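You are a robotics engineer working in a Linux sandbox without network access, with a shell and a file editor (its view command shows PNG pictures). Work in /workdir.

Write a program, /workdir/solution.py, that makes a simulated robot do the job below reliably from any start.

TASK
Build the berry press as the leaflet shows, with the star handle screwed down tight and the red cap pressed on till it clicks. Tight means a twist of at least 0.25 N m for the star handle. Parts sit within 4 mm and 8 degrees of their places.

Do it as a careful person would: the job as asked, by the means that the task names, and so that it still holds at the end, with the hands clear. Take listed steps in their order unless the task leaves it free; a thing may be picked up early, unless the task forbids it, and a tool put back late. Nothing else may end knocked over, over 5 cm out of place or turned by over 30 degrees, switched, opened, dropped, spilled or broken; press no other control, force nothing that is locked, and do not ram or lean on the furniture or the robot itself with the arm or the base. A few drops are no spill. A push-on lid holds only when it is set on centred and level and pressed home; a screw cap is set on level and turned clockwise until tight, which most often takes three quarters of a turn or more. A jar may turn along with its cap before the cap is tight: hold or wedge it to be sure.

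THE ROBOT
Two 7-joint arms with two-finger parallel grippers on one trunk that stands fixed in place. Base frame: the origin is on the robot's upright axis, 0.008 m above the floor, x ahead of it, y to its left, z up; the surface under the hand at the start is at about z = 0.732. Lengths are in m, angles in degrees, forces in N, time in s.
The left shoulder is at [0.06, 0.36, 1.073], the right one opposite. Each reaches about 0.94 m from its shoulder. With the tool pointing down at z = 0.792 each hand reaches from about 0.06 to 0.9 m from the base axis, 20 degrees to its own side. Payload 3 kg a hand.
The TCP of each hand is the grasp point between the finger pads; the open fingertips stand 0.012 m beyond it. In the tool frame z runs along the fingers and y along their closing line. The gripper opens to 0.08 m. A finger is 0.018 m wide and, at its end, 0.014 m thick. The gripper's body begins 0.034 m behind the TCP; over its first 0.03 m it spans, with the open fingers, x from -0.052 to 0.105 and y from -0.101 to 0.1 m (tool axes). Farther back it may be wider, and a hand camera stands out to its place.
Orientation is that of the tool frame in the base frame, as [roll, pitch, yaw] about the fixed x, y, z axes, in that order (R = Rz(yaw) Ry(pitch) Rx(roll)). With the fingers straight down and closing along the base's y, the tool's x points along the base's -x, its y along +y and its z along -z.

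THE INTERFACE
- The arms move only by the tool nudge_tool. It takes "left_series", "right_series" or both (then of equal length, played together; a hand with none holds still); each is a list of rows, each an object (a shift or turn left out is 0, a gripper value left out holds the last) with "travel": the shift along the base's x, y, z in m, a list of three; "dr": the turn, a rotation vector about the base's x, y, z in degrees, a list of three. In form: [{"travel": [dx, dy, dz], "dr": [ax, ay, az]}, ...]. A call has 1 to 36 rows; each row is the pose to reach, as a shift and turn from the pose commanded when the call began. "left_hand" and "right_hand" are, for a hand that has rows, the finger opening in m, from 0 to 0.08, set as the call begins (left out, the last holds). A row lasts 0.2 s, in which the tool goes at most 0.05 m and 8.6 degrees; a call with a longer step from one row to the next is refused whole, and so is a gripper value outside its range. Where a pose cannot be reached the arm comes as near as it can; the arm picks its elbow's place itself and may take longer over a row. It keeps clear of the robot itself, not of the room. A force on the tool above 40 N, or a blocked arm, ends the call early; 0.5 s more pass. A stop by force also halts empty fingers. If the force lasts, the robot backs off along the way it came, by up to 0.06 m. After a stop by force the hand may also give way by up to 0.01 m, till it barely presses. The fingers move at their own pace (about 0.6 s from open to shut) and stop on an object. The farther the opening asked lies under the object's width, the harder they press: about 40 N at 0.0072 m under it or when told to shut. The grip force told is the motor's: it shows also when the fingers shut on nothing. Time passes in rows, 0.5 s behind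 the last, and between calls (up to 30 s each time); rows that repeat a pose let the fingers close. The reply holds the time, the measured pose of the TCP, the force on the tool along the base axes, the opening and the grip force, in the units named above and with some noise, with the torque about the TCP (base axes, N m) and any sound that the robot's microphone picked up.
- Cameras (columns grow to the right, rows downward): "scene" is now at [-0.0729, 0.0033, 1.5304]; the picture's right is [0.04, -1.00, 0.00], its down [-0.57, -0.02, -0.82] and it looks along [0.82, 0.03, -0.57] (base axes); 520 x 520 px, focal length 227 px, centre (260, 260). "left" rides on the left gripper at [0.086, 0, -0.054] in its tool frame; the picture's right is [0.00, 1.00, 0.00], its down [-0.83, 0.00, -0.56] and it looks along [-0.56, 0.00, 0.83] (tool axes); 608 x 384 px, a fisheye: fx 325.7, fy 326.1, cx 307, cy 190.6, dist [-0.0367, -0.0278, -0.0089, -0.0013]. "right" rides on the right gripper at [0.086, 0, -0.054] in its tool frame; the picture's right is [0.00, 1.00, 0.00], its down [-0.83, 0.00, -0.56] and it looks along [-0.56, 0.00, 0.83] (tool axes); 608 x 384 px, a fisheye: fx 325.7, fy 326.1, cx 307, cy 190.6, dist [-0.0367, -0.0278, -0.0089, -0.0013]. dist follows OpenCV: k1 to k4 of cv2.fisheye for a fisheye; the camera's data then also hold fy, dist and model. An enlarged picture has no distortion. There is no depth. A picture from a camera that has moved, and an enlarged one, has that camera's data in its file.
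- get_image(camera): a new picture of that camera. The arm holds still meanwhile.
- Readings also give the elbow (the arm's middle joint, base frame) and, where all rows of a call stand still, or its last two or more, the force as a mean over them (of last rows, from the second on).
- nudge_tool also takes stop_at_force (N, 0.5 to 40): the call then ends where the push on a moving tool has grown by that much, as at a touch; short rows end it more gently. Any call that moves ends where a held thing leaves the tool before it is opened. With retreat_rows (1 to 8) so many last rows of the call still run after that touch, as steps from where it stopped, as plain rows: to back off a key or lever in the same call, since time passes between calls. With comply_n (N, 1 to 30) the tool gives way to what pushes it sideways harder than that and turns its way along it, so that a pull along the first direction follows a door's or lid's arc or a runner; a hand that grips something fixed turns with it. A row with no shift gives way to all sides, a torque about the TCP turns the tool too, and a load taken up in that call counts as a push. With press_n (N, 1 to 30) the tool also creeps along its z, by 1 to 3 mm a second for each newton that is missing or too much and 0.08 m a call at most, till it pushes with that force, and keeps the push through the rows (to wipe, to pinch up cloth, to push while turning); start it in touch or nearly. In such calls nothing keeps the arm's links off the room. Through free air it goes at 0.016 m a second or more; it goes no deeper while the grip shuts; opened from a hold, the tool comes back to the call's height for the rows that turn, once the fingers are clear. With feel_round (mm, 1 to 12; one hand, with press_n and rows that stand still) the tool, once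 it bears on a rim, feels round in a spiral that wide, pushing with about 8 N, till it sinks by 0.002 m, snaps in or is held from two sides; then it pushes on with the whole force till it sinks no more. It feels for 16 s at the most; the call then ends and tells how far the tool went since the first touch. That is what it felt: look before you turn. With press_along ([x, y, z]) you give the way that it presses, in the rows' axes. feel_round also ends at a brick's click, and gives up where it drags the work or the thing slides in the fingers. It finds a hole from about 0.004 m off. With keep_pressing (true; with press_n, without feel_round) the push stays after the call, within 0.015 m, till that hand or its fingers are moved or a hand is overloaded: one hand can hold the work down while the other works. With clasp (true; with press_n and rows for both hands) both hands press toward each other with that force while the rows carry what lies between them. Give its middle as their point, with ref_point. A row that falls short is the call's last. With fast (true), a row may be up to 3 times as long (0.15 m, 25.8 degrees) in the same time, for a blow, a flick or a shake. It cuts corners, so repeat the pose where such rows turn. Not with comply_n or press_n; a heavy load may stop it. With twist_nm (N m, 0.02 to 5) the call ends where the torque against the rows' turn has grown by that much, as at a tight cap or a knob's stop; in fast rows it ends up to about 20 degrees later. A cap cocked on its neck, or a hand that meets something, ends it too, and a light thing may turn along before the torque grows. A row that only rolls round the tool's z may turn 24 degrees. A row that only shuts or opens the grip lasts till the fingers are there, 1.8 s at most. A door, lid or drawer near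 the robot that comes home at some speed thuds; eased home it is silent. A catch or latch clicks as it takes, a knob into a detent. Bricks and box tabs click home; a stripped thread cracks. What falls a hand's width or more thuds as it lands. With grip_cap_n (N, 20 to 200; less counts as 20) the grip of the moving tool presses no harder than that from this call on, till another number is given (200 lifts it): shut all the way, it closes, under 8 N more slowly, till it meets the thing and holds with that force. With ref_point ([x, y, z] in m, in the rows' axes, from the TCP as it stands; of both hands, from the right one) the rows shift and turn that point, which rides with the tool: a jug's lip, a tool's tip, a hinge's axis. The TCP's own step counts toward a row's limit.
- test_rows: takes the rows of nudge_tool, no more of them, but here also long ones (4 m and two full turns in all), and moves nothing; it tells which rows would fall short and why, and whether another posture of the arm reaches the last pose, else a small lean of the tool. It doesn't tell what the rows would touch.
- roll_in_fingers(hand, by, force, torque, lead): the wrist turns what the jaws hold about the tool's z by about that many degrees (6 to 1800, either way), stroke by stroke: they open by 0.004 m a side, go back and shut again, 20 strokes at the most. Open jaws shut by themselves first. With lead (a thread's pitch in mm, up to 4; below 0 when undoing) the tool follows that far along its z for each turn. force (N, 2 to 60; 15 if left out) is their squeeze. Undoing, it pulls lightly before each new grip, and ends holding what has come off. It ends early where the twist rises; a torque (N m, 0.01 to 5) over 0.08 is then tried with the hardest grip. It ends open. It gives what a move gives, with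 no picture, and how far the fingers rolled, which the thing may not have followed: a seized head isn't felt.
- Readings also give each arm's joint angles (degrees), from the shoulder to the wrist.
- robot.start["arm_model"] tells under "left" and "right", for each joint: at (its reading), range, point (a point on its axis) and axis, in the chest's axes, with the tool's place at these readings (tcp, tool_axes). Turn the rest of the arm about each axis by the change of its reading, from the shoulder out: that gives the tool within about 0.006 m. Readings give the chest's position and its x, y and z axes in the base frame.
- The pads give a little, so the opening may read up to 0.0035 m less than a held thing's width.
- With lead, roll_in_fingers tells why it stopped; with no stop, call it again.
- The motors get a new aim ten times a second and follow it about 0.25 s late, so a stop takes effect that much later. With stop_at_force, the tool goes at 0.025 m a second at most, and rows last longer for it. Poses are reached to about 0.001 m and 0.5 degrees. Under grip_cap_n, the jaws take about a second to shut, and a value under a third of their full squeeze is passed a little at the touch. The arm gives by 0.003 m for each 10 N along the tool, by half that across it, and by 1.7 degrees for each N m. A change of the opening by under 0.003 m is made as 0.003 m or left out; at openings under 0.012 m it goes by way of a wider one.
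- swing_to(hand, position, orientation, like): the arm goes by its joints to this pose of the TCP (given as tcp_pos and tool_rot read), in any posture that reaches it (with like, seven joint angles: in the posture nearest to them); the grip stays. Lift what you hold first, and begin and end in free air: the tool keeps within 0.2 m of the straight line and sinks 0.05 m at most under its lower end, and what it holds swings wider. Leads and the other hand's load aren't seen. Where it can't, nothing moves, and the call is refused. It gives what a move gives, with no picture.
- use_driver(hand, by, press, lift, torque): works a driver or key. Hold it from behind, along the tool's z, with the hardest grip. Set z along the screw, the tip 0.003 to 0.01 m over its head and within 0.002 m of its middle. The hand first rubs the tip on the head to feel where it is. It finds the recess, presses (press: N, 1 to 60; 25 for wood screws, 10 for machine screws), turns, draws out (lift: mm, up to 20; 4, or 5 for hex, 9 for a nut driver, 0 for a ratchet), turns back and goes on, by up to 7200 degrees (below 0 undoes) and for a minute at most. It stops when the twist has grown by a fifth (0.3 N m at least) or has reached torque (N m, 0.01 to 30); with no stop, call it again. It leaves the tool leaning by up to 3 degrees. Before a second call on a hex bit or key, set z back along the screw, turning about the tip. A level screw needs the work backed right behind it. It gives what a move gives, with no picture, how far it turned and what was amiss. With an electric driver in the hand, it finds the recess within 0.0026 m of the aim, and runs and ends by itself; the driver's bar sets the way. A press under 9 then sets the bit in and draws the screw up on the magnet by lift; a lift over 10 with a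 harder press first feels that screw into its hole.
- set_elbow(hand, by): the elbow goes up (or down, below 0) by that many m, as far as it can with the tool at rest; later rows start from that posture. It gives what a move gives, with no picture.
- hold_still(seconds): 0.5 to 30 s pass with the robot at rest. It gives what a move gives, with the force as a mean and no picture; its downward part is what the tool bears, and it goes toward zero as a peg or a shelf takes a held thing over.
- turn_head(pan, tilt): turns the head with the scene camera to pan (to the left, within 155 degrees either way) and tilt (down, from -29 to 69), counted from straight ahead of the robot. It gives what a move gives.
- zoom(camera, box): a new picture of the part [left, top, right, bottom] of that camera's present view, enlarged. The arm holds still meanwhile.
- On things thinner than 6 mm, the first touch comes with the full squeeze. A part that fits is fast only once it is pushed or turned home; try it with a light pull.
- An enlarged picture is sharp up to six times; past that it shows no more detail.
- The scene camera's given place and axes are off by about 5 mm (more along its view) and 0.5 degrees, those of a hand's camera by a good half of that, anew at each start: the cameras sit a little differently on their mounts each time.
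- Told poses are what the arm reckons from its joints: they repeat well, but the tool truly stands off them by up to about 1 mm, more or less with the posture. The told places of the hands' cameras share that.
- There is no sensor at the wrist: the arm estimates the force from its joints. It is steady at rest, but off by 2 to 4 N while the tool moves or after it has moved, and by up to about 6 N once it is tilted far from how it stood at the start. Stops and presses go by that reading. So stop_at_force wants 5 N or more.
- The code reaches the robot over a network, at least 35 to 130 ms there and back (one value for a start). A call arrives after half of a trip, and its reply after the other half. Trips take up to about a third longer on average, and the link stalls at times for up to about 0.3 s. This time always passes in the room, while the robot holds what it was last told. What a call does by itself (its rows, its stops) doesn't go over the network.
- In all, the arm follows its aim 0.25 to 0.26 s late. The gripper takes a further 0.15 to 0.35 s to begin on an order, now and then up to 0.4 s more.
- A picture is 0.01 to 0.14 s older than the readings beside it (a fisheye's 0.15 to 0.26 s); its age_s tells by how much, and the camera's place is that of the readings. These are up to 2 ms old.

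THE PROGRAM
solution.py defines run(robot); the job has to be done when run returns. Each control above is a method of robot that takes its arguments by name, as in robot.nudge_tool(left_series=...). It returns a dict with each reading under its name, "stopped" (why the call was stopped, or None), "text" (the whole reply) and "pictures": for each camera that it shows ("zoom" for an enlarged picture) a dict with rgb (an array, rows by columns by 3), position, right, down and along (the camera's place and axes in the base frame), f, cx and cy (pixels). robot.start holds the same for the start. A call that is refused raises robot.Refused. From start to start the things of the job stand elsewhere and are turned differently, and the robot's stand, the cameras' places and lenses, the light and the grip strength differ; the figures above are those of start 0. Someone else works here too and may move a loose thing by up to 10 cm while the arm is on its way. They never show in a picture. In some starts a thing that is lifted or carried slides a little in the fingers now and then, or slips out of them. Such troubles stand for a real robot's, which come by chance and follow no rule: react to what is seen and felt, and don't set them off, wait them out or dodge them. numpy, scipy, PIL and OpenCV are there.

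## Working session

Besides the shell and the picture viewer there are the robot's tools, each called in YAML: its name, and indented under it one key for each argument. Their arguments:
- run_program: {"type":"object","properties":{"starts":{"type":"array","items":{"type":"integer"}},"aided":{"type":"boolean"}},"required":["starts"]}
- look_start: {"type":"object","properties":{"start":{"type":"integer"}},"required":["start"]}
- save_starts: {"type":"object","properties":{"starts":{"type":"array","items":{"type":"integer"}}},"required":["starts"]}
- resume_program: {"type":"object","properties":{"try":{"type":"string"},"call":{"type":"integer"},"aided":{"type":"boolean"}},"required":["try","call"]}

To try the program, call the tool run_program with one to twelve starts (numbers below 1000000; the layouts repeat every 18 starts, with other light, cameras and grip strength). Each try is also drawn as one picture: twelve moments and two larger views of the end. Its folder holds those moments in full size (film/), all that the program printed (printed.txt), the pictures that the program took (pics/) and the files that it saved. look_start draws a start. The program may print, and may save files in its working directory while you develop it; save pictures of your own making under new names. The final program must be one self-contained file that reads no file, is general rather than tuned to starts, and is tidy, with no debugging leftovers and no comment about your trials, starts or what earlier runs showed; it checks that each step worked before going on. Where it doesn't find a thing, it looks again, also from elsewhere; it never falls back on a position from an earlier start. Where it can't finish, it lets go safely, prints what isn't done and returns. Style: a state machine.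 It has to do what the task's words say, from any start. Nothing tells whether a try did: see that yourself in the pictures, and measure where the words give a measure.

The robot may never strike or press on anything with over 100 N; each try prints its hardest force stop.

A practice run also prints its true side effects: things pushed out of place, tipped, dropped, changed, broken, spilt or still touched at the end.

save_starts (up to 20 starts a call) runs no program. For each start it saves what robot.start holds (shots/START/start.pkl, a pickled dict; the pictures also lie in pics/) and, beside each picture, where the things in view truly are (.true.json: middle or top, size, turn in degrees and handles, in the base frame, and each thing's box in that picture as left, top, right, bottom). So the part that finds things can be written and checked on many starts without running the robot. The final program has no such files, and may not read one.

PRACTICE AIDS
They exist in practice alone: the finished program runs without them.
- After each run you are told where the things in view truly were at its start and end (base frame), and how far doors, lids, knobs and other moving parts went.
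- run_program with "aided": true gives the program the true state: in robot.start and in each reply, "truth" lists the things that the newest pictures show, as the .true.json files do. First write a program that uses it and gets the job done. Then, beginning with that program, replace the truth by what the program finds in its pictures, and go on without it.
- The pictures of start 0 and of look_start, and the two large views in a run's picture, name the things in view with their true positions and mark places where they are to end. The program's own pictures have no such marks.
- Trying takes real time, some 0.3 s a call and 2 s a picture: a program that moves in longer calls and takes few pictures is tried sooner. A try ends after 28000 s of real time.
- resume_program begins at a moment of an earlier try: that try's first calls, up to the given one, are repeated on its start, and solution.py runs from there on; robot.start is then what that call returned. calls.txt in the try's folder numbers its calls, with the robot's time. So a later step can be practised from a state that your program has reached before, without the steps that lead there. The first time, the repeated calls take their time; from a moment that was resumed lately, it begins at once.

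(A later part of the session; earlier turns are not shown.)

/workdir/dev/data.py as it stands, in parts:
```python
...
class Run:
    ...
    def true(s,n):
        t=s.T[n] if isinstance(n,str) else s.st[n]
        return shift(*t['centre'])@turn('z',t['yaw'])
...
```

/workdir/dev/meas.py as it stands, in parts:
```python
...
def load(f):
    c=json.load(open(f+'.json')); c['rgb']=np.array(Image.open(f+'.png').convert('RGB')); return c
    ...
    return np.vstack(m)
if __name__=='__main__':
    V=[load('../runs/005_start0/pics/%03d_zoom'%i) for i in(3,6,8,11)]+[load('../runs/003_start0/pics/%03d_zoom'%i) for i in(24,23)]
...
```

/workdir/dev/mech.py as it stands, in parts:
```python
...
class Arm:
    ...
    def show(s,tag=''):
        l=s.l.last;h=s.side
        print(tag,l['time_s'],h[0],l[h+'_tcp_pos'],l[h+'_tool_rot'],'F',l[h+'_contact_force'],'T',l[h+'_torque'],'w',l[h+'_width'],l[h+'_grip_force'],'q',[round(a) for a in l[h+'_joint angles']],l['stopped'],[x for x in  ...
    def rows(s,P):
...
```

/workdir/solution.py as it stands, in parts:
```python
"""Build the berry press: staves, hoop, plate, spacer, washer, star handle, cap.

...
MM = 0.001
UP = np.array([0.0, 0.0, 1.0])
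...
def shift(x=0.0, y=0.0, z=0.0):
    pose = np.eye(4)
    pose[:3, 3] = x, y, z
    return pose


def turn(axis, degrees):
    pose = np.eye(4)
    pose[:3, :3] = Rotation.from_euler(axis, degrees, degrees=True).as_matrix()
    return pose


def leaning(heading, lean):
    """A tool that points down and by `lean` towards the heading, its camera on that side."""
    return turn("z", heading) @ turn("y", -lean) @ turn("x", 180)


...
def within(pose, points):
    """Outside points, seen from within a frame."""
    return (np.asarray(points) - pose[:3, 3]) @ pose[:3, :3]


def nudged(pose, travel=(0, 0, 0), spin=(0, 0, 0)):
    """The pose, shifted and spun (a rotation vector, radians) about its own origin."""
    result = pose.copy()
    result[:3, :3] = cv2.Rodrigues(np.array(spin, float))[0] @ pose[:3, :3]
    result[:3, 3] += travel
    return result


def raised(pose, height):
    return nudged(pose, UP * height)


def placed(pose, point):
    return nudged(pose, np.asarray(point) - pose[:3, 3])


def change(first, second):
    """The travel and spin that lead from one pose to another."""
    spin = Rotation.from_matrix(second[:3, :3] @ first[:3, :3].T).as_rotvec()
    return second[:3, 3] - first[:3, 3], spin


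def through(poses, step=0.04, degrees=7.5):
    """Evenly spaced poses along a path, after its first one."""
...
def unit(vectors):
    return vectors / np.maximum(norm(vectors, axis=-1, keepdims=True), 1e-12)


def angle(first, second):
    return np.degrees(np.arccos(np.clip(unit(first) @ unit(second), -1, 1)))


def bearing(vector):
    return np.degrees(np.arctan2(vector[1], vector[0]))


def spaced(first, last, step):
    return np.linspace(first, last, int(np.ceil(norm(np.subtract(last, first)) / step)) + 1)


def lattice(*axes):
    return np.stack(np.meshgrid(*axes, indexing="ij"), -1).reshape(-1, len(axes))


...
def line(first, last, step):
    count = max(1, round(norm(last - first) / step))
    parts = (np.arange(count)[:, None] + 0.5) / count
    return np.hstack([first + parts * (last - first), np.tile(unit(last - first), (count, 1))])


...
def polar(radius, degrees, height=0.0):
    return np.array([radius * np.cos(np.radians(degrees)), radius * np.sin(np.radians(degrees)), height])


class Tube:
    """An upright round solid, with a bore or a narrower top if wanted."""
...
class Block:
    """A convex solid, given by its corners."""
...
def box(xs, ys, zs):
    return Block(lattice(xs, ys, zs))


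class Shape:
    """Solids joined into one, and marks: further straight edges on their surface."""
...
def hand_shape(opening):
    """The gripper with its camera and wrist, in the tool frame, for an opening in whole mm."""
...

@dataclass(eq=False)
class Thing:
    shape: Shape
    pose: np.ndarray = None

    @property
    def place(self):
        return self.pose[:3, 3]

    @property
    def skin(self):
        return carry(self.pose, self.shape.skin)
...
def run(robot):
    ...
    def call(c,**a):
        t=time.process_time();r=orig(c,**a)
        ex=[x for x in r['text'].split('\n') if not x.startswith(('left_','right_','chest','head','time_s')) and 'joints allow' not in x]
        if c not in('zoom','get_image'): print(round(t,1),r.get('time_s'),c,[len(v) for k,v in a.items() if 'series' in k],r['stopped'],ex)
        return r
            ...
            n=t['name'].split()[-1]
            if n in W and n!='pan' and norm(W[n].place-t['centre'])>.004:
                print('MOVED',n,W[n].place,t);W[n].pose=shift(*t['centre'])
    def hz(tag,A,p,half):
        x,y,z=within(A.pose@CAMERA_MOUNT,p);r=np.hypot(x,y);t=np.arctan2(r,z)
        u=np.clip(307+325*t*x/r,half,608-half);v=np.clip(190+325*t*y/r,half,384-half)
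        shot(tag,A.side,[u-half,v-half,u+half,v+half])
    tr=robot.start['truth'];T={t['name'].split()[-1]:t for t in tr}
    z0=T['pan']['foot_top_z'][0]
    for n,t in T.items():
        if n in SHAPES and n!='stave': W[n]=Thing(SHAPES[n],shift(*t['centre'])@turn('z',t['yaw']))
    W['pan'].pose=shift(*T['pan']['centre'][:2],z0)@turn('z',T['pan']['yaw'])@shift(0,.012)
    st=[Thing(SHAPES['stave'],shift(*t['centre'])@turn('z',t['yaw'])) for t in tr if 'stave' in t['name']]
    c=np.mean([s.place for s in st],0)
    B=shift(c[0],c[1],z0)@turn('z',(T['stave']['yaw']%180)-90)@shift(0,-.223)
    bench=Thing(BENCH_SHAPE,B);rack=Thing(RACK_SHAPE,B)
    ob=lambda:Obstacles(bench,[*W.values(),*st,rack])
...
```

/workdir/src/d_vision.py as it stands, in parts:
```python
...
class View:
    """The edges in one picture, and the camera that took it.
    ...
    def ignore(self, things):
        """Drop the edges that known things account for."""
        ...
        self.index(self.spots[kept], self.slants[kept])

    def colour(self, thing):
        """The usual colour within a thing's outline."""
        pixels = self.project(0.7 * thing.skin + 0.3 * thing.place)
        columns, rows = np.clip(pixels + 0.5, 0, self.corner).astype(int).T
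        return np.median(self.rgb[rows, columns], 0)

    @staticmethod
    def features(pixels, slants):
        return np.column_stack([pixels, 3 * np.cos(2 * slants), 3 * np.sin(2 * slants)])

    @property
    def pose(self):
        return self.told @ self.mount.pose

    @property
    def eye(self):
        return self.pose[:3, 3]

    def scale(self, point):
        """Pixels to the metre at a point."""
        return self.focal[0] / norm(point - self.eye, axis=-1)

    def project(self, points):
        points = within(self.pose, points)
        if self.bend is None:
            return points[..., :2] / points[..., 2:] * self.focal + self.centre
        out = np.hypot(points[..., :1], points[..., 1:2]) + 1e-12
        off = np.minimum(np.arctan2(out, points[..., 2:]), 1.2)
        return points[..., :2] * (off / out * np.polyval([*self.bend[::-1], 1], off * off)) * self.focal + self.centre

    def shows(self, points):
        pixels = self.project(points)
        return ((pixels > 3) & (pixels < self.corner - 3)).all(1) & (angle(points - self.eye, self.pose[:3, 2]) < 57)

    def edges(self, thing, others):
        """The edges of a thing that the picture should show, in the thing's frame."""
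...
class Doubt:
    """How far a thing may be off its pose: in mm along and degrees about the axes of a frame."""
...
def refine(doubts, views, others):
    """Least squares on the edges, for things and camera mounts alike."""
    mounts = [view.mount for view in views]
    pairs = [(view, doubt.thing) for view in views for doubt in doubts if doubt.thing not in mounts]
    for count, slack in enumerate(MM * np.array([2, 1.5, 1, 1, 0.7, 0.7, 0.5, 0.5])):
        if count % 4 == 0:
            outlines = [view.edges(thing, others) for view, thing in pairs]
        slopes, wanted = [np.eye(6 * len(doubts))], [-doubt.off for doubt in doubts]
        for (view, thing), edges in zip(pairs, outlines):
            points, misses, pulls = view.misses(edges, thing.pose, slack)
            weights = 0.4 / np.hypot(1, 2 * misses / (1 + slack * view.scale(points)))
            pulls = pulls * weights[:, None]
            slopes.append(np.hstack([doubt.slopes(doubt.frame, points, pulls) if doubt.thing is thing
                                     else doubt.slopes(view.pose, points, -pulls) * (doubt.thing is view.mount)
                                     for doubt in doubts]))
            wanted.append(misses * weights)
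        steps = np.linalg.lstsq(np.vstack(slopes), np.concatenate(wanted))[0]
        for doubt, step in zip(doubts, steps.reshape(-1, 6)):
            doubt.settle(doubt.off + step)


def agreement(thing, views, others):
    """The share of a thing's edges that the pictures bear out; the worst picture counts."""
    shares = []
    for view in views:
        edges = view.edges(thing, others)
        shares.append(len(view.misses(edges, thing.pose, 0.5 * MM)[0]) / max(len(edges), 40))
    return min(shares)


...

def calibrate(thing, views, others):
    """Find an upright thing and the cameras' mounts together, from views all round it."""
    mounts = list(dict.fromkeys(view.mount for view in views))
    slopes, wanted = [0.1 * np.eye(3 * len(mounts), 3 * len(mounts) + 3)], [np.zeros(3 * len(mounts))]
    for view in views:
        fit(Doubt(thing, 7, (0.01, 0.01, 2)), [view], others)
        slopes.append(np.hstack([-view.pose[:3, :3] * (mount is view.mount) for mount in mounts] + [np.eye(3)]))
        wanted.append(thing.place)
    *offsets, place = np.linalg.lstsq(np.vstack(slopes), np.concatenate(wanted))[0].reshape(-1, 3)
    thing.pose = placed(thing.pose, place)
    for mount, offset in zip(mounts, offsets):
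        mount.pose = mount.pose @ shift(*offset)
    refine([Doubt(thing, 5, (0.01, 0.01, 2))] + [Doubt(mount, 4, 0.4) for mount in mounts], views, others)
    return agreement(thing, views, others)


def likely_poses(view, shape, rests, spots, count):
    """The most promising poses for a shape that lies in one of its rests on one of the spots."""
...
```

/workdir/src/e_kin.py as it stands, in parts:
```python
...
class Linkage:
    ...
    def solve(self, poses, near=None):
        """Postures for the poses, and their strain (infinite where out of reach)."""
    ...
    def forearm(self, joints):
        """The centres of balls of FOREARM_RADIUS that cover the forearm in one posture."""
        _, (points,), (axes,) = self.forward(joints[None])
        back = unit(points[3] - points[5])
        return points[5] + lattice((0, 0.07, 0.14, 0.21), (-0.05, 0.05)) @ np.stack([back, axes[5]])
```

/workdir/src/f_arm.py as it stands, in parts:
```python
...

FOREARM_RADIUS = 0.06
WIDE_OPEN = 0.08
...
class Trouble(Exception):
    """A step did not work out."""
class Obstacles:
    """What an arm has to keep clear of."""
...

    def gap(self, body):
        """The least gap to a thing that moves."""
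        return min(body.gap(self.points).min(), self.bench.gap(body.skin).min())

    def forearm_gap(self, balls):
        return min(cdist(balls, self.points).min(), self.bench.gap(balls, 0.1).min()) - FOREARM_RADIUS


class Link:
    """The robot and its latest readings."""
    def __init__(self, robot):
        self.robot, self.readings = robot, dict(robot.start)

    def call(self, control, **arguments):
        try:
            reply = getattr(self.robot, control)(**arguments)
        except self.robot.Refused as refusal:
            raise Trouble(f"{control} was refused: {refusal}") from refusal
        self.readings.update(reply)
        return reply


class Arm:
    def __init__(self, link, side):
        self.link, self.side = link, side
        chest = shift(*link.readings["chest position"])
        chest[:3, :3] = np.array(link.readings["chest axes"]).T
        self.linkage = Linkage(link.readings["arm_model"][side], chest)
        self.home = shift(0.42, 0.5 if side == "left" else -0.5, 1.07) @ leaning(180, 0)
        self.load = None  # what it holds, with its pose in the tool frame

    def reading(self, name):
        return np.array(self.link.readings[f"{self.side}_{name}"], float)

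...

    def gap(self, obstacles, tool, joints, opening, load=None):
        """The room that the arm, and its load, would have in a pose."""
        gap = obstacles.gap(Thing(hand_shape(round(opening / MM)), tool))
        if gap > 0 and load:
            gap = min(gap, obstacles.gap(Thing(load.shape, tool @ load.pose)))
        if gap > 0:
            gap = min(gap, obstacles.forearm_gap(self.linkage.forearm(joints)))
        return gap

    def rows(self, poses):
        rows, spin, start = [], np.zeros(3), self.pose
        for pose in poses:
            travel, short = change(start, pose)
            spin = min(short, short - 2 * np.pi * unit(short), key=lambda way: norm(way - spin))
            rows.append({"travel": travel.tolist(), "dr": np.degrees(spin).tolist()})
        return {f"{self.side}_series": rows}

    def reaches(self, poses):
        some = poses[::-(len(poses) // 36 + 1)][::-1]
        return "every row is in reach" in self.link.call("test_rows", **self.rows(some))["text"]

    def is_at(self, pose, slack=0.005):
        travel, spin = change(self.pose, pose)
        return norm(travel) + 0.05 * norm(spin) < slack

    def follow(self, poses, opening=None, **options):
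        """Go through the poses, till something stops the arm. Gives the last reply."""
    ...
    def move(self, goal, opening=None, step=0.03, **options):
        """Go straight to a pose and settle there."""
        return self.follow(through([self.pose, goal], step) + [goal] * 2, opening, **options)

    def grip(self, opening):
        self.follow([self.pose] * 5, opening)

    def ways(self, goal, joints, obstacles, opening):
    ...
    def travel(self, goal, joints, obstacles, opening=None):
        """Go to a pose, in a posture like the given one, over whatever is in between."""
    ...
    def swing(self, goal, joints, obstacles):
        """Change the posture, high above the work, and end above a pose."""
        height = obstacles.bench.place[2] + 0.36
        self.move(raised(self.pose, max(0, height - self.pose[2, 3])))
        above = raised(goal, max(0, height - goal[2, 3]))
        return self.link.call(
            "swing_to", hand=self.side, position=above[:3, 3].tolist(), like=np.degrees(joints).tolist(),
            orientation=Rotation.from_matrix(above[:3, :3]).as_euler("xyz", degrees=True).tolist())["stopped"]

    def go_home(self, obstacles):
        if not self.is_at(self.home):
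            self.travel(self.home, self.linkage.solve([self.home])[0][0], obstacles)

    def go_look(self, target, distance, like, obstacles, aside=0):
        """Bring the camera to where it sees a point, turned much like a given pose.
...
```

```bash
cd /workdir && cat > src/c_parts.py <<'E'
# ------------------------------------------------------------------ the parts
# The pan's origin is the middle of its underside, that of every other part its centre.

@dataclass(eq=False)
class Thing:
    shape: Shape
    pose: np.ndarray = None

    @property
    def place(self):
        return self.pose[:3, 3]

    @property
    def skin(self):
        return carry(self.pose, self.shape.skin)

    def gap(self, points, most=0.03):
        return self.shape.gap(within(self.pose, points), most)

    def hides(self, points, eye):
        return self.shape.hides(within(self.pose, points), within(self.pose, eye))


@dataclass(eq=False)
class Hold:
    tool: np.ndarray        # the tool's pose in the frame of the upright part
    width: float
    cost: float


@dataclass(eq=False)
class Kind:
    name: str
    shape: Shape
    turns: list             # the turns that leave it as it is
    holds: list
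    rests: list             # the ways it can lie on a level top, upright first
    seats: list = ()        # where it belongs, in the pan's frame
    entry: float = 0.0      # from how far above its seat it is guided
    drop: float = 0.0       # from how far above its seat it may be let go
    proud: float = 0.0      # how far above its seat it stays till it is fastened
    clarity: float = 0.6    # the share of its edges that a picture has to bear out


@dataclass(eq=False)
class Part(Thing):
    kind: Kind = None
    seat: np.ndarray = None     # the seat that it was given
    mounted: bool = False


def turns(count, either_way_up=False):
    flips = (0, 180) if either_way_up else (0,)
    return [turn("x", flip) @ turn("z", 360 * k / count) for flip in flips for k in range(count)]


def holds(width, point, heading, costs):
    """Holds across a width at a point (mm), one for each lean that has a cost."""
    return [Hold(shift(*MM * np.array(point)) @ leaning(heading, lean), width * MM, cost)
            for lean, cost in costs.items()]


def rests(height, tipped=(0, 0), headings=(0,)):
    return [shift(z=height * MM) @ turn("xyz", (*tipped, heading)) for heading in headings]


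SLOT = np.array([[41, -15, 30], [51, -15, 30], [51, 15, 30], [41, 15, 30]])
SPOUT_AND_POSTS = Shape(
    Block([lattice((-12, 12), [-82], (10, 24)), lattice((-7, 7), [-108], (10, 20))]),
    *(Tube(4.2, 12, 66, at=polar(59.6, 22.5 + 90 * k)) for k in range(4)))
STAVE_CORNERS = np.vstack([lattice((-4.5, 4.5), (-14.5, 14.5), (-41.2, 41.2)),
                           lattice((-2.6, 2.6), (-12.5, 12.5), (-45, 45))])
# At these leans the spindle passes between the gripper's body and its camera.
ROUND_SPINDLE = {46: 0, 54: 0.4}
ANY_LEAN = {**ROUND_SPINDLE, 22: 0.3, 0: 0.3}

PAN = Kind(
    "pan",
    Shape(Tube(83.8, 11, 24, bore=78.8), Tube(79.5, 0, 12, crown=83.5), *SPOUT_AND_POSTS.solids,
          Block([polar(59.3, 22.5 + 45 * k, z) for k in range(8) for z in (12, 30)]),
          Tube(5.7, 30, 141), Tube(4.2, 140, 168), Tube(4.2, 168, 170, crown=2.8),
          marks=[carry(pose, SLOT[[side - 1, side]]) for pose in turns(8) for side in range(4)]),
    turns(24), holds(11.4, (0, 0, 90), 0, {48: 0}), rests(0, headings=(0, 15, 30)), clarity=0.5)
STAVE = Kind(
    "stave", Shape(Block(STAVE_CORNERS)), turns(2, True),
    holds(9, (0, 0, 38), 90, {**ROUND_SPINDLE, -46: 1.5})
    + holds(29, (-11, 0, 36), 180, {-35: 2, -50: 2, -65: 2}) + holds(29, (-9, 0, 36), 0, {70: 2.5}),
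    rests(4.5, (0, 90), range(0, 180, 9)) + rests(14.5, (90, 0), range(0, 180, 12)),
    [pose @ shift(0.046, 0, 0.057) for pose in turns(8)], entry=0.018, drop=0.012, clarity=0.55)
HOOP = Kind(
    "hoop", Shape(Tube(57.4, -9, 9, bore=54.5)), turns(24, True),
    holds(4.4, (0, -56, 11), 0, ROUND_SPINDLE) + holds(4.4, (0, 56, 11), 0, ROUND_SPINDLE),
    rests(9), [shift(z=0.075)], entry=0.036, drop=0.034)
PLATE = Kind(
    "pressing plate", Shape(Tube(39, -18, -8.8, bore=6.5), Tube(14, -8.8, 21, bore=6.5)), turns(24),
    holds(28, (0, 0, 14), 0, ROUND_SPINDLE),
    rests(21), [shift(z=0.051)], entry=0.140, drop=0.07)
SPACER = Kind(
    "spacer", Shape(Tube(22.8, -21.7, 21.7, bore=6.7)), turns(24, True),
    holds(46, (0, 0, 15), 0, {**ROUND_SPINDLE, -46: 1.5}),
    rests(22) + rests(23, (0, 90), range(0, 180, 15)), [shift(z=0.094)], entry=0.098, drop=0.02)
WASHER = Kind(
    "washer", Shape(Tube(14.7, -5, 5, bore=7.4)), turns(24, True),
    holds(30, (0, 0, 10.5), 0, {**ROUND_SPINDLE, 22: 0.3}) + holds(30, (0, 0, 8), 0, {0: 0.3}),
    rests(5) + rests(15, (0, 90), range(0, 180, 15)), [shift(z=0.121)], entry=0.054, drop=0.025)
HANDLE = Kind(
    "star handle",
    Shape(Tube(20.7, -11, 12, bore=6.4), *(Tube(7.2, -8, 12, crown=6.4, at=polar(19.4, 60 * k)) for k in range(6))),
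    turns(6, True), holds(48, (0, 0, 6), 0, ANY_LEAN),
    rests(12, headings=(0, 20, 40)) + rests(24, (90, 0), range(0, 180, 15)),
    [shift(z=0.138)], entry=0.044, drop=0.016, proud=0.008, clarity=0.42)
CAP = Kind(
    "red cap", Shape(Tube(9, -10, 6, bore=5), Tube(9, 6, 10, crown=4.8)), turns(24),
    holds(18, (0, 0, 8), 0, ANY_LEAN) + holds(18, (-6.5, 0, 3), 180, {-35: 1.5, -50: 1.5, -65: 1.5}),
    rests(10) + rests(9, (0, 90), range(0, 360, 20)), [shift(z=0.168)], entry=0.012, drop=0.005, proud=0.002)

# The board's origin is the middle of its top, with x to the back and the rack on the left.
BOARD = box((-128, 128), (-390, 390), (-9, 0))
TABLE = box((-700, 500), (-900, 900), (-400, -9))
LEAFLET_ROOM = Block([lattice((132, 400), (-560, 20), [-9]), lattice((225, 400), (-560, 20), [262])])
BENCH = Shape(BOARD, TABLE, LEAFLET_ROOM)
HOLDERS = lattice(145 + 52 * np.arange(4), (-50, 50))[:, ::-1]
RACK = Shape(*(box((x - 22, x + 22), (y - 10, y + 10), (0, 14)) for x, y in HOLDERS))
BOARD_WITH_STAVES = Shape(BOARD, *(Block(carry(shift(x, y, 45) @ turn("z", 90), STAVE_CORNERS)) for x, y in HOLDERS))


E
python - <<'E'
s=open('/workdir/src/d_vision.py').read()
s=s.replace("weights = 0.4 / np.hypot(","weights = 4 / np.sqrt(len(edges) + 20) / np.hypot(")
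a=s.index('    def colour(');b=s.index('    @staticmethod')
s=s[:a]+s[b:]
open('/workdir/src/d_vision.py','w').write(s)
s=open('/workdir/src/e_kin.py').read()
s=s.replace('''        back = unit(points[3] - points[5])
        return points[5] + lattice((0, 0.07, 0.14, 0.21), (-0.05, 0.05)) @ np.stack([back, axes[5]])
''','''        back, inward = unit(points[3] - points[5]), axes[5] * self.axes[0, 2]
        return points[5] + lattice((0, 0.07, 0.14, 0.21), (0, 0.065)) @ np.stack([back, inward])
''')
open('/workdir/src/e_kin.py','w').write(s)
s=open('/workdir/src/f_arm.py').read()
s=s.replace("FOREARM_RADIUS = 0.06","FOREARM_RADIUS = 0.055")
s=s.replace('''    def gap(self, body):
        """The least gap to a thing that moves."""
        return min(body.gap(self.points).min(), self.bench.gap(body.skin).min())
''','''    def gap(self, body, graze=0.0):
        """The least gap to a thing that moves; it may come nearer to the bench by `graze`."""
        return min(body.gap(self.points).min(), self.bench.gap(body.skin).min() + graze)
''')
s=s.replace('''        self.robot, self.readings = robot, dict(robot.start)
''','''        self.robot, self.readings, self.sounds = robot, dict(robot.start), []
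''').replace('''        self.readings.update(reply)
''','''        self.readings.update(reply)
        self.sounds += [row for row in reply["text"].splitlines() if row.startswith("heard")]
''')
s=s.replace('''class Arm:
''','''@dataclass
class Stance:
    """A pose of a tool that is in reach and has room."""
    cost: float = np.inf
    tool: np.ndarray = None
    joints: np.ndarray = None
    lift: float = 0.0       # by how much it had to be raised for that


class Arm:
''')
s=s.replace('''        self.load = None  #''','''        self.mount = Thing(None, np.eye(4))
        self.load = None  #''')
s=s.replace('''    def gap(self, obstacles, tool, joints, opening, load=None):''','''    def view(self):
        picture = self.link.call("get_image", camera=self.side)["pictures"][self.side]
        return View(picture, self.mount, Thing(hand_shape(round(self.opening / MM)), self.pose))

    def gap(self, obstacles, tool, joints, opening, load=None, graze=0.0):''')
s=s.replace("obstacles.gap(Thing(hand_shape(round(opening / MM)), tool))","obstacles.gap(Thing(hand_shape(round(opening / MM)), tool), graze)")
s=s.replace("gap = min(gap, obstacles.forearm_gap(self.linkage.forearm(joints)))","gap = min(gap, obstacles.forearm_gap(self.linkage.forearm(joints)) / 2 - 4 * MM)")
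s=s.replace('''    def rows(self, poses):''','''    def stance(self, tools, opening, obstacles, lifts, hover, limit=np.inf):
        """The easiest of some poses to come down to from `hover` above, raised as little as need be."""
        best = Stance(limit)
        tools = [tool for tool in tools if tool[2, 2] < -0.25]
        if not tools:
            return Stance()
        postures, strains = self.linkage.solve(tools + [raised(tool, hover) for tool in tools])
        costs = (strains + 0.04 * norm(postures - self.joints, axis=1)).reshape(2, -1).max(0)
        for index in np.argsort(costs):
            if costs[index] >= best.cost:
                break
            for lift in lifts[::-1]:
                tool = raised(tools[index], lift)
                if self.gap(obstacles, tool, postures[index], opening, graze=MM) < 1.5 * MM:
                    break
                room = self.gap(obstacles, tool, postures[index], opening, graze=0.02)
                cost = costs[index] + 60 * (lift - lifts[0]) + 0.5 * np.exp(-room / 0.008)
                if cost < best.cost:
                    best = Stance(cost, tool, postures[index], lift)
        return Stance() if best.tool is None else best

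    def rows(self, poses):''')
s=s.replace('''    def grip(self, opening):
        self.follow([self.pose] * 5, opening)
''','''    def lower(self, goal, force=9):
        """Go gently to a pose. Tells how far from it a touch has stopped the tool."""
        stopped = self.move(goal, step=0.003, stop_at_force=force)["stopped"]
        return norm(change(self.pose, goal)[0]) if stopped or not self.is_at(goal) else 0.0

    def grip(self, opening):
        self.follow([self.pose] * 5, opening)
''')
open('/workdir/src/f_arm.py','w').write(s)
E
cat > src/g_scene.py <<'E'
# ------------------------------------------------------------------ the scene

class Scene:
    """Where the board, the pan and the parts are. A part that is lost or held has no pose."""

    TILE = 88   # an enlarged picture of so many pixels is still sharp

    def __init__(self, link):
        self.link, self.mount = link, Thing(None, np.eye(4))
        self.bench, self.rack = Thing(BENCH), Thing(RACK)
        self.pan = Part(PAN.shape, kind=PAN)
        self.parts = [Part(kind.shape, kind=kind) for kind in [STAVE] * 8 + [HOOP, PLATE, SPACER, WASHER, HANDLE, CAP]]

    def things(self, *apart):
        return [thing for thing in (self.rack, self.pan, *self.parts) if thing.pose is not None and thing not in apart]

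    def obstacles(self, *apart):
        return Obstacles(self.bench, self.things(*apart))

    def overview(self):
        """The head camera's view of all that the arms can reach, put together from enlarged pictures."""
        whole = View(self.link.call("get_image", camera="scene")["pictures"]["scene"], self.mount)
        corners = whole.project(np.vstack([lattice((0.36, 1.02), (-0.66, 0.66), [0.73]), [0.9, 0, 0.95]]))
        count = np.minimum(np.ceil(np.ptp(corners, axis=0) / self.TILE), whole.corner // self.TILE).astype(int)
        first = (corners.min(0) + corners.max(0) - count * self.TILE) / 2
        left, top = np.clip(first, 0, whole.corner - count * self.TILE).astype(int).tolist()
        tiles = [[self.link.call("zoom", camera="scene", box=[x, y, x + self.TILE, y + self.TILE])["pictures"]["zoom"]
                  for x in range(left, left + count[0] * self.TILE, self.TILE)]
                 for y in range(top, top + count[1] * self.TILE, self.TILE)]
        rgb = np.vstack([np.hstack([tile["rgb"] for tile in row]) for row in tiles])
        return View({**tiles[0][0], "rgb": rgb}, self.mount)

    def find_pan(self, view):
        known = self.pan.pose is not None
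        middle = self.pan.place if known else np.array([0.7, 0, 0.745])
        spots = middle + lattice(spaced(-0.26, 0.26, 0.005), spaced(-0.32, 0.32, 0.005), [0])
        found = Thing(PAN.shape, next(likely_poses(view, PAN.shape, PAN.rests, spots, 1)))
        if fit(Doubt(found, (5, 5, 1 if known else 8), (0.01, 0.01, 8)), [view], []) < PAN.clarity:
            raise Trouble("the pan is not to be seen")
        self.move_pan(found.pose)
        self.orient_pan([view])

    def orient_pan(self, views):
        """The slots look alike; the spout and the posts tell which way round the pan stands."""
        def shown(pose):
            return sum(agreement(Thing(SPOUT_AND_POSTS, pose), [view], []) for view in views)
        self.pan.pose = max((self.pan.pose @ turned for turned in turns(8)), key=shown)

    def move_pan(self, pose):
        for part in self.parts:
            if part.mounted:
                part.pose = pose @ inv(self.pan.pose) @ part.pose
        self.pan.pose = pose

    def track_pan(self, views, hidden_by=()):
        """Correct the pan's pose a little. Tells whether it is still there."""
        found = Thing(PAN.shape, self.pan.pose)
        others = [*self.things(self.pan), *hidden_by]
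        there = fit(Doubt(found, (2, 2, 0.5), (0.01, 0.01, 1)), views, others) > PAN.clarity
        if there:
            self.move_pan(found.pose)
        return there

    def find_board(self, view):
        spots = self.pan.place + lattice(*[spaced(-0.18, 0.18, 0.006)] * 2, [0])
        lies = rests(0, headings=range(-24, 25, 2))
        boards = [Thing(BOARD_WITH_STAVES, pose) for pose in likely_poses(view, BOARD_WITH_STAVES, lies, spots, 2)]
        shares = [fit(Doubt(board, (4, 4, 0.2), (0.01, 0.01, 1)), [view], [self.pan]) for board in boards]
        if max(shares) < 0.5:
            raise Trouble("the board with the staves is not to be seen")
        self.bench.pose = self.rack.pose = boards[np.argmax(shares)].pose
        for stave, holder in zip(self.parts, HOLDERS):
            stave.pose = self.rack.pose @ shift(*holder * MM, 0.045) @ turn("z", 90)

    def free_spots(self, view):
        """Points of the board and the table that a view shows."""
        spots = lattice(spaced(-0.36, 0.3, 0.004), spaced(-0.53, 0.53, 0.004), [0.0])
        spots = spots[LEAFLET_ROOM.gap(spots - [0.02, 0, 0]) > 0]
        spots[:, 2] -= TABLE.gap(spots) * (BOARD.gap(spots) > MM)
        spots = carry(self.bench.pose, spots)
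        return spots[view.shows(spots) & (view.scale(spots) > 700)]

    def search(self, part, view, lies):
        """Look for a part all over a view. Tells whether it is there."""
        view.ignore(self.things())
        spin = 2 if part.kind is HOOP else 12
        trials = [Thing(part.shape, pose) for pose in likely_poses(view, part.shape, lies, self.free_spots(view), 4)]
        shares = [fit(Doubt(trial, (4, 4, 2), spin), [view], self.things()) for trial in trials]
        if max(shares) > part.kind.clarity + 0.04:
            part.pose = trials[np.argmax(shares)].pose
        return part.pose is not None

    def take_stock(self, view):
        """See which loose parts are still where they were, and look for the others upright."""
        loose = [part for part in self.parts if not part.mounted]
        for part in loose:
            if part.pose is not None:
                trial, others = Thing(part.shape, part.pose), self.things(part)
                if len(view.edges(trial, others)) > 40 and fit(Doubt(trial, 2, 1), [view], others) < 0.4:
                    part.pose = None
        for part in sorted(loose, key=lambda part: -part.shape.size):
            upright = [pose for pose in part.kind.rests if pose[2, 2] > 0.9]
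            if part.pose is None and upright:
                self.search(part, view, upright)

    def free_seats(self, kind):
        """The seats still open for a kind of part, those far from the rack first."""
        taken = [part.seat for part in self.parts if part.mounted]
        seats = [seat for seat in kind.seats if not any(seat is other for other in taken)]
        return sorted(seats, key=lambda seat: (inv(self.rack.pose) @ self.pan.pose @ seat)[1, 3])

    def misfit(self, part):
        """How far a part is beside and above its seat, and by how much it leans."""
        off = inv(self.pan.pose @ part.seat) @ part.pose
        lean = min(angle((off @ turned)[:3, 2], UP) for turned in part.kind.turns)
        return norm(off[:2, 3]), off[2, 3], lean


E
cat > src/h_build.py <<'E'
# ---------------------------------------------------------- the state machine

HOVER = 0.05        # how far above a grip the hand waits
MARGIN = 0.010      # how far above its guide a part waits
PICK_ROOM = 0.014   # how much wider than a part the fingers come down
LET_GO = 0.007      # and how much wider they let go of it


class Build:
    """Each state is a method that does one step, checks it and returns the next state."""

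    TRIES = 6

    def __init__(self, robot):
        self.link = Link(robot)
        self.scene = Scene(self.link)
        self.arms = [Arm(self.link, side) for side in ("left", "right")]
        self.arm = self.arms[0]
        self.part = self.hold = self.grasp = None
        self.fallback, self.setbacks = self.survey, 0

    def run(self):
        state = self.survey
        while state:
            try:
                state = state()
            except Trouble as trouble:
                print(f"{state.__name__}: {trouble}")
                self.setbacks += 1
                state = self.recover if self.setbacks < self.TRIES else self.give_up

    # Helpers

    def use(self, arm):
        for other in self.arms:
            if other is not arm:
                other.go_home(self.scene.obstacles())
        self.arm = arm or self.arm

    def look_at(self, part, like, aside=0):
        top = part.place + UP * (part.skin[:, 2].max() - part.place[2] + MM)
        self.arm.go_look(top, 0.12 + part.shape.size / 2.5, like, self.scene.obstacles(), aside)
        return self.arm.view()

    def measure(self, part, views, travel, spin):
        """Fit a part to the views. Tells whether they show it; if not, it counts as lost."""
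        if fit(Doubt(part, travel, spin), views, self.scene.things()) < part.kind.clarity:
            part.pose = None
        return part.pose is not None

    def pick_stance(self, arm, part, hold, limit=np.inf):
        tools = [part.pose @ turned @ hold.tool for turned in part.kind.turns]
        return arm.stance(tools, hold.width + PICK_ROOM, self.scene.obstacles(part), [0, MM, 2 * MM, 3 * MM], HOVER, limit)

    def put_stance(self, arm, part, hold, limit=np.inf):
        """The first free seat to which a part can be brought in a hold, and the stance for it."""
        kind, obstacles = part.kind, self.scene.obstacles(part)
        for seat in self.scene.free_seats(kind):
            tools = [self.scene.pan.pose @ seat @ turned @ hold.tool for turned in kind.turns]
            stance = arm.stance(tools, hold.width + LET_GO, obstacles, spaced(kind.proud + MM, kind.drop, 1.5 * MM),
                                kind.entry + MARGIN, limit)
            if stance.tool is not None:
                return seat, stance
        return None, Stance()

    def plan(self, part):
        """Choose the arm, hold and grasp with which a part gets to its seat most easily."""
        least, choice = np.inf, None
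        for hold, arm in product(part.kind.holds, self.arms):
            cost = hold.cost + 0.5 * (arm is not self.arm)
            grasp = self.pick_stance(arm, part, hold, least - cost) if cost < least else Stance()
            cost += grasp.cost
            if cost < least:
                cost += self.put_stance(arm, part, hold, least - cost)[1].cost
            if cost < least:
                least, choice = cost, (arm, hold, grasp)
        if not choice:
            raise Trouble(f"there is no way to take the {part.kind.name} to its seat")
        arm, self.hold, self.grasp = choice
        self.use(arm)

    def hover_pose(self, tool):
        """Where the open fingers wait before they go down on both sides of a part."""
        return nudged(tool, HOVER * unit(UP - tool[2, 1] * tool[:3, 1]))

    def take(self, part, tool, width):
        """Go down from the hover, and close the fingers on a part."""
        self.arm.move(nudged(tool, 0.6 * change(tool, self.hover_pose(tool))[0]), width + PICK_ROOM)
        if self.arm.lower(tool) > 3 * MM:
            raise Trouble(f"the hand met something on its way to the {part.kind.name}")
        self.arm.grip(0)
        self.check_grip(part, width)

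    def check_grip(self, part, width):
        if not max(width - 4.5 * MM, 1.5 * MM) < self.arm.opening < width + 2.5 * MM:
            raise Trouble(f"the {part.kind.name} is not in the fingers")

    def stand_over(self, tools, opening, *touched):
        """Bring the handier arm to the hover over one of the poses. Gives that pose."""
        obstacles = self.scene.obstacles(*touched)
        stances = {arm: arm.stance(tools, opening, obstacles, [0], HOVER) for arm in self.arms}
        arm = min(stances, key=lambda arm: stances[arm].cost + 0.3 * (arm is not self.arm))
        stance = stances[arm]
        if stance.tool is None:
            raise Trouble("no arm gets to the spindle")
        self.use(arm)
        arm.travel(raised(stance.tool, HOVER), stance.joints, self.scene.obstacles(), opening)
        return stance.tool

    def hardship(self, pans):
        """For each pose of the pan, the strain of the hardest reach that building on it takes."""
        def easiest(arm, tools):
            poses = (np.array(pans)[:, None] @ tools).reshape(-1, 4, 4)
            return arm.linkage.solve(poses)[1].reshape(len(pans), -1).min(1)
        left, right = self.arms
        upright = [shift(z=0.23) @ turned @ leaning(0, 0) for turned in turns(3)]
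        plate = [shift(z=0.21) @ turned @ PLATE.holds[0].tool for turned in turns(8)]
        jobs = [easiest(left, [seat @ turned @ STAVE.holds[0].tool for turned in turns(2)]) for seat in STAVE.seats]
        jobs += [easiest(right, plate), np.minimum(easiest(left, upright), easiest(right, upright))]
        return np.max(jobs, 0)

    def best_stand(self):
        """Where on the board the pan is easiest to work on, without moving it needlessly."""
        scene, pan = self.scene, self.scene.pan
        clutter = scene.obstacles(pan).points[:-1]
        stands, costs = [pan.pose], [-0.8]
        for x, y, degrees in lattice(spaced(-0.08, 0.04, 0.015), spaced(-0.06, 0.06, 0.015), (-15, 0, 15)):
            stand = nudged(placed(pan.pose, carry(scene.bench.pose, [x, y, 0])), spin=np.radians(degrees) * UP)
            room = min(Thing(PAN.shape, pose).gap(clutter).min() for pose in through([pan.pose, stand], 0.03, 20))
            if room > 6 * MM:
                stands.append(stand)
                costs.append(4 * norm(stand[:3, 3] - pan.place) + abs(degrees) / 150 + 10 * (0.03 - room))
        return stands[np.argmin(self.hardship(stands) + costs)]

    # States: getting ready

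    def survey(self):
        for arm in self.arms:
            arm.move(arm.home)
        view = self.scene.overview()
        self.scene.find_pan(view)
        self.scene.find_board(view)
        return self.calibrate

    def calibrate(self):
        """Look at the pan from all round, to learn its place and how the cameras sit."""
        scene, views = self.scene, []
        for arm in self.arms:
            ahead = bearing(scene.pan.place - arm.linkage.shoulder)
            for heading, lean in (-80, 0), (-35, 72), (35, 72), (80, 0):
                arm.go_look(scene.pan.place + 0.06 * UP, 0.26, leaning(ahead + heading, lean), scene.obstacles())
                views.append(arm.view())
            arm.go_home(scene.obstacles())
        overview = scene.overview()
        if calibrate(scene.pan, [overview, *views], scene.things()) < PAN.clarity:
            raise Trouble("the views of the pan do not agree")
        scene.orient_pan(views)
        scene.find_board(overview)
        scene.take_stock(overview)
        return self.arrange

    def arrange(self):
        """Bring the pan nearer, by its spindle, if some of its slots are out of easy reach."""
        pan, (hold,) = self.scene.pan, PAN.holds
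        stand = self.best_stand()
        if stand is pan.pose:
            return self.next_part
        tool = self.stand_over([pan.pose @ turned @ hold.tool for turned in PAN.turns], hold.width + PICK_ROOM)
        if not self.scene.track_pan([self.arm.view()]):
            raise Trouble("the pan is not where it was")
        self.take(pan, tool, hold.width)
        goal = stand @ inv(pan.pose) @ self.arm.pose
        self.arm.follow(through([self.arm.pose, raised(self.arm.pose, 0.014), raised(goal, 0.014), goal], 0.006, 2))
        pan.pose = placed(stand, stand[:3, 3] + change(goal, self.arm.pose)[0] * [1, 1, 0])
        self.arm.grip(hold.width + PICK_ROOM)
        self.arm.move(raised(self.arm.pose, 0.11))
        views = [self.look_at(pan, self.arm.pose, aside) for aside in (0, 20)]
        if fit(Doubt(pan, (6, 6, 0.5), (0.01, 0.01, 10)), views, self.scene.things()) < PAN.clarity:
            raise Trouble("the pan is not where it was set down")
        self.scene.orient_pan(views)
        if np.isinf(self.hardship([pan.pose])[0]):
            raise Trouble("the pan is still out of reach")
        return self.next_part

    # States: one part after the other

    def next_part(self):
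        self.part = next((part for part in self.scene.parts if not part.mounted), None)
        self.fallback, self.setbacks = self.find, 0
        if not self.part:
            return self.finish
        return self.find if self.part.pose is None else self.approach

    def find(self):
        """Look for the part with the head camera, then from above with each hand."""
        scene, part = self.scene, self.part
        self.use(None)
        view = scene.overview()
        if not scene.track_pan([view]):
            scene.find_pan(view)
        scene.take_stock(view)
        if part.pose is not None or scene.search(part, view, part.kind.rests):
            return self.approach
        for y, x in product((0.3, 0.08, -0.08, -0.3), (0.05, -0.2)):
            self.use(self.arms[y < 0])
            self.arm.go_look(carry(scene.bench.pose, [x, y, 0.1]), 0.22, leaning(0, 34), scene.obstacles())
            if scene.search(part, self.arm.view(), part.kind.rests):
                return self.approach
        raise Trouble(f"the {part.kind.name} is not to be seen")

    def approach(self):
        """Measure the part from two sides, the second time from right above the grip."""
        part = self.part
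        self.plan(part)
        views = [self.look_at(part, self.grasp.tool, 30)]
        if not self.measure(part, views, (5, 5, 3), 3 if part.kind in (STAVE, HOOP) else 10):
            raise Trouble(f"the {part.kind.name} is not where it was")
        for _ in range(3):
            self.plan(part)
            hover = self.hover_pose(self.grasp.tool)
            if len(views) > 1 and self.arm.is_at(hover, 0.012):
                return self.pick
            self.arm.travel(hover, self.grasp.joints, self.scene.obstacles(), self.hold.width + 2 * PICK_ROOM)
            views.append(self.arm.view())
            if not self.measure(part, views, 3, 2 if part.kind in (STAVE, HOOP) else 6):
                raise Trouble(f"the {part.kind.name} is not where it was")
        raise Trouble(f"no grip on the {part.kind.name} could be settled on")

    def pick(self):
        part, arm = self.part, self.arm
        self.take(part, self.grasp.tool, self.hold.width)
        arm.load = Thing(part.shape, inv(arm.pose) @ raised(self.grasp.tool, -self.grasp.lift) @ inv(self.hold.tool))
        part.pose = None
        arm.move(raised(arm.pose, 0.035), step=0.006)
        self.check_load()
        return self.carry

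    def check_load(self):
        """See how the part sits in the fingers. Gives the view and the part as it hangs there."""
        arm = self.arm
        self.check_grip(self.part, self.hold.width)
        view, held = arm.view(), Thing(arm.load.shape, arm.pose @ arm.load.pose)
        if fit(Doubt(held, (2.5, 0.4, 2.5), (1, 5, 1), arm.pose), [view], self.scene.things()) < 0.35:
            raise Trouble(f"the {self.part.kind.name} is not to be made out in the fingers")
        arm.load.pose = inv(arm.pose) @ held.pose
        return view, held

    def carry(self):
        """Bring the part over its seat, till a picture shows the two in line."""
        part, arm = self.part, self.arm
        for looks in range(5):
            part.seat, self.grasp = self.put_stance(arm, part, Hold(inv(arm.load.pose), self.hold.width, 0))
            if part.seat is None:
                raise Trouble(f"the {part.kind.name} cannot be brought to its seat as it is held")
            hover = raised(self.grasp.tool, part.kind.entry + MARGIN - self.grasp.lift)
            if looks and arm.is_at(hover, 0.004):
                arm.move(raised(hover, -MARGIN / 2))
                return self.insert
            if arm.is_at(hover, 0.03):
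                arm.move(hover, step=0.01)
            else:
                arm.travel(hover, self.grasp.joints, self.scene.obstacles())
            view, held = self.check_load()
            self.scene.track_pan([view], [held])
        raise Trouble(f"the {part.kind.name} does not keep still in the fingers")

    def insert(self):
        part, arm = self.part, self.arm
        self.link.sounds.clear()
        short = arm.lower(self.grasp.tool)
        if short > 1.5 * MM and self.grasp.lift + short > part.kind.entry - 5 * MM:
            arm.move(raised(arm.pose, MARGIN))
            raise Trouble(f"the {part.kind.name} caught on the way to its seat")
        if short > 3 * MM:
            arm.lower(self.grasp.tool, 12)
        part.pose, arm.load = arm.pose @ arm.load.pose, None
        arm.grip(self.hold.width + LET_GO)
        arm.move(raised(arm.pose, max(0.03, self.scene.pan.place[2] + 0.2 - arm.pose[2, 3])), step=0.015)
        return self.inspect

    def inspect(self):
        """See whether the part has gone down to its seat."""
        scene, part = self.scene, self.part
        let_go = part.pose
        fall = scene.misfit(part)[1] - part.kind.proud
        part.pose = raised(let_go, -fall)
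        views = [self.look_at(part, self.arm.pose, aside) for aside in (0, 25)]
        scene.track_pan(views)
        part.pose = raised(let_go, -fall * 0.7)
        if not self.measure(part, views, (2, 2, 2 + fall / MM / 2.5), 2):
            raise Trouble(f"the {part.kind.name} is not at its seat")
        beside, above, lean = scene.misfit(part)
        if part.kind is PLATE:
            part.pose, above = scene.pan.pose @ part.seat, 0
        if beside > 4.5 * MM or above > part.kind.proud + 3 * MM or lean > 7:
            raise Trouble(f"the {part.kind.name} sits {beside / MM:.0f} mm beside and {above / MM:.0f} mm above its seat")
        part.mounted = True
        return {HANDLE: self.screw, CAP: self.press}.get(part.kind, self.next_part)

    # States: fastening

    def screw(self):
        part, pan = self.part, self.scene.pan
        self.fallback = self.screw
        width = HANDLE.holds[0].width
        upright = shift(*pan.place[:2], part.place[2] + 4 * MM) @ turn("z", bearing(part.pose[:3, 0]))
        tool = self.stand_over([upright @ turned @ leaning(0, 0) for turned in turns(6)], width + PICK_ROOM, part)
        self.take(part, tool, width)
        for _ in range(6):
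            reply = self.link.call("roll_in_fingers", hand=self.arm.side, by=720, force=30, torque=0.42, lead=1.25)
            if reply["stopped"]:
                break
            self.arm.move(shift(*pan.place[:2], self.arm.pose[2, 3]) @ leaning(bearing(self.arm.pose[:3, 0]), 0))
        self.arm.move(raised(self.arm.pose, HOVER), WIDE_OPEN, step=0.01)
        part.pose = pan.pose @ part.seat
        if "twist" not in (reply["stopped"] or ""):
            raise Trouble("the star handle does not get tight")
        return self.next_part

    def press(self):
        part, pan = self.part, self.scene.pan
        self.fallback = self.press
        top = pan.pose @ part.seat @ shift(z=0.010 + 0.012 + CAP.proud)
        tool = self.stand_over([top @ turned @ leaning(0, 0) for turned in turns(12)], 0, part, pan)
        self.arm.lower(raised(tool, 2 * MM))
        free = self.arm.reading("contact_force")[2]
        for _ in range(14):
            if any("snap" in sound or "click" in sound for sound in self.link.sounds):
                self.arm.move(raised(self.arm.pose, HOVER))
                return self.next_part
            if self.arm.reading("contact_force")[2] - free > 32:
                break
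            self.arm.move(raised(self.arm.pose, -1.5 * MM))
        raise Trouble("the red cap does not click")

    # States: ends and mishaps

    def finish(self):
        self.use(None)
        print("The press is built.")

    def recover(self):
        arm = self.arm
        if arm.load and arm.opening > 1.5 * MM:
            return self.carry
        arm.load = None
        arm.grip(arm.opening + LET_GO)
        arm.move(raised(arm.pose, HOVER))
        return self.fallback

    def give_up(self):
        print("Not done:", ", ".join(part.kind.name for part in self.scene.parts if not part.mounted))


def run(robot):
    Build(robot).run()
E
cat > dev/debug.py <<'E'


# ---- development only
import pickle,time,traceback
np.set_printoptions(suppress=True,linewidth=200,precision=1)
_B=None;_log=[];_truth=[]
_NAMES={'pan':'pan','stave':'stave','hoop':'hoop','pressing plate':'plate','spacer':'block','washer':'washer','star handle':'handle','red cap':'cap'}
def _t(): return _B.link.readings['time_s']
_call=Link.call;_n=[0]
def _dcall(s,c,**a):
    r=_call(s,c,**a);_n[0]+=1
    ex=[x for x in r['text'].split('\n') if not x.startswith(('left_','right_','chest','head','time_s')) and 'joints allow' not in x and 'every row' not in x]
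    if c in('zoom','get_image'):
        if r.get('truth'):
            if c=='get_image': _truth[:]=r['truth']
        S=_B.scene;h=a['camera']
        A={x.side:x for x in _B.arms}.get(h)
        p=dict(next(iter(r['pictures'].values())));del p['rgb']
        _log.append(dict(n=_n[0],state=_st[0],cam=h,pic=p,truth=r.get('truth'),tool=A and A.pose,opening=A and A.opening,load=A and A.load and A.load.pose,mount=(A or S).mount.pose,
            pan=S.pan.pose,bench=S.bench.pose,parts=[p.pose for p in S.parts],part=_B.part and S.parts.index(_B.part)))
    elif ex or r['stopped'] or c in('swing_to',):
        h=_B.arm.side
        print('   ',_t(),'#',_n[0],c,r['stopped'],[x[:170] for x in ex],r.get(h+'_tcp_pos'),r.get(h+'_contact_force'),r.get(h+'_width'))
    return r
Link.call=_dcall
_fit=fit
def fit(doubt,views,others):
    q=_fit(doubt,views,others);t=doubt.thing
    k=[k for k in(PAN,STAVE,HOOP,PLATE,SPACER,WASHER,HANDLE,CAP) if k.shape is t.shape]
    if k and views[0].hand is not None and _st[0]!='calibrate':
        n=_NAMES[k[0].name];c=carry(t.pose,[0,-.012,.085]) if n=='pan' else t.place
        T=[x for x in _truth if x['name'].split()[-1]==n];d=change(doubt.start,t.pose);F=doubt.frame[:3,:3]
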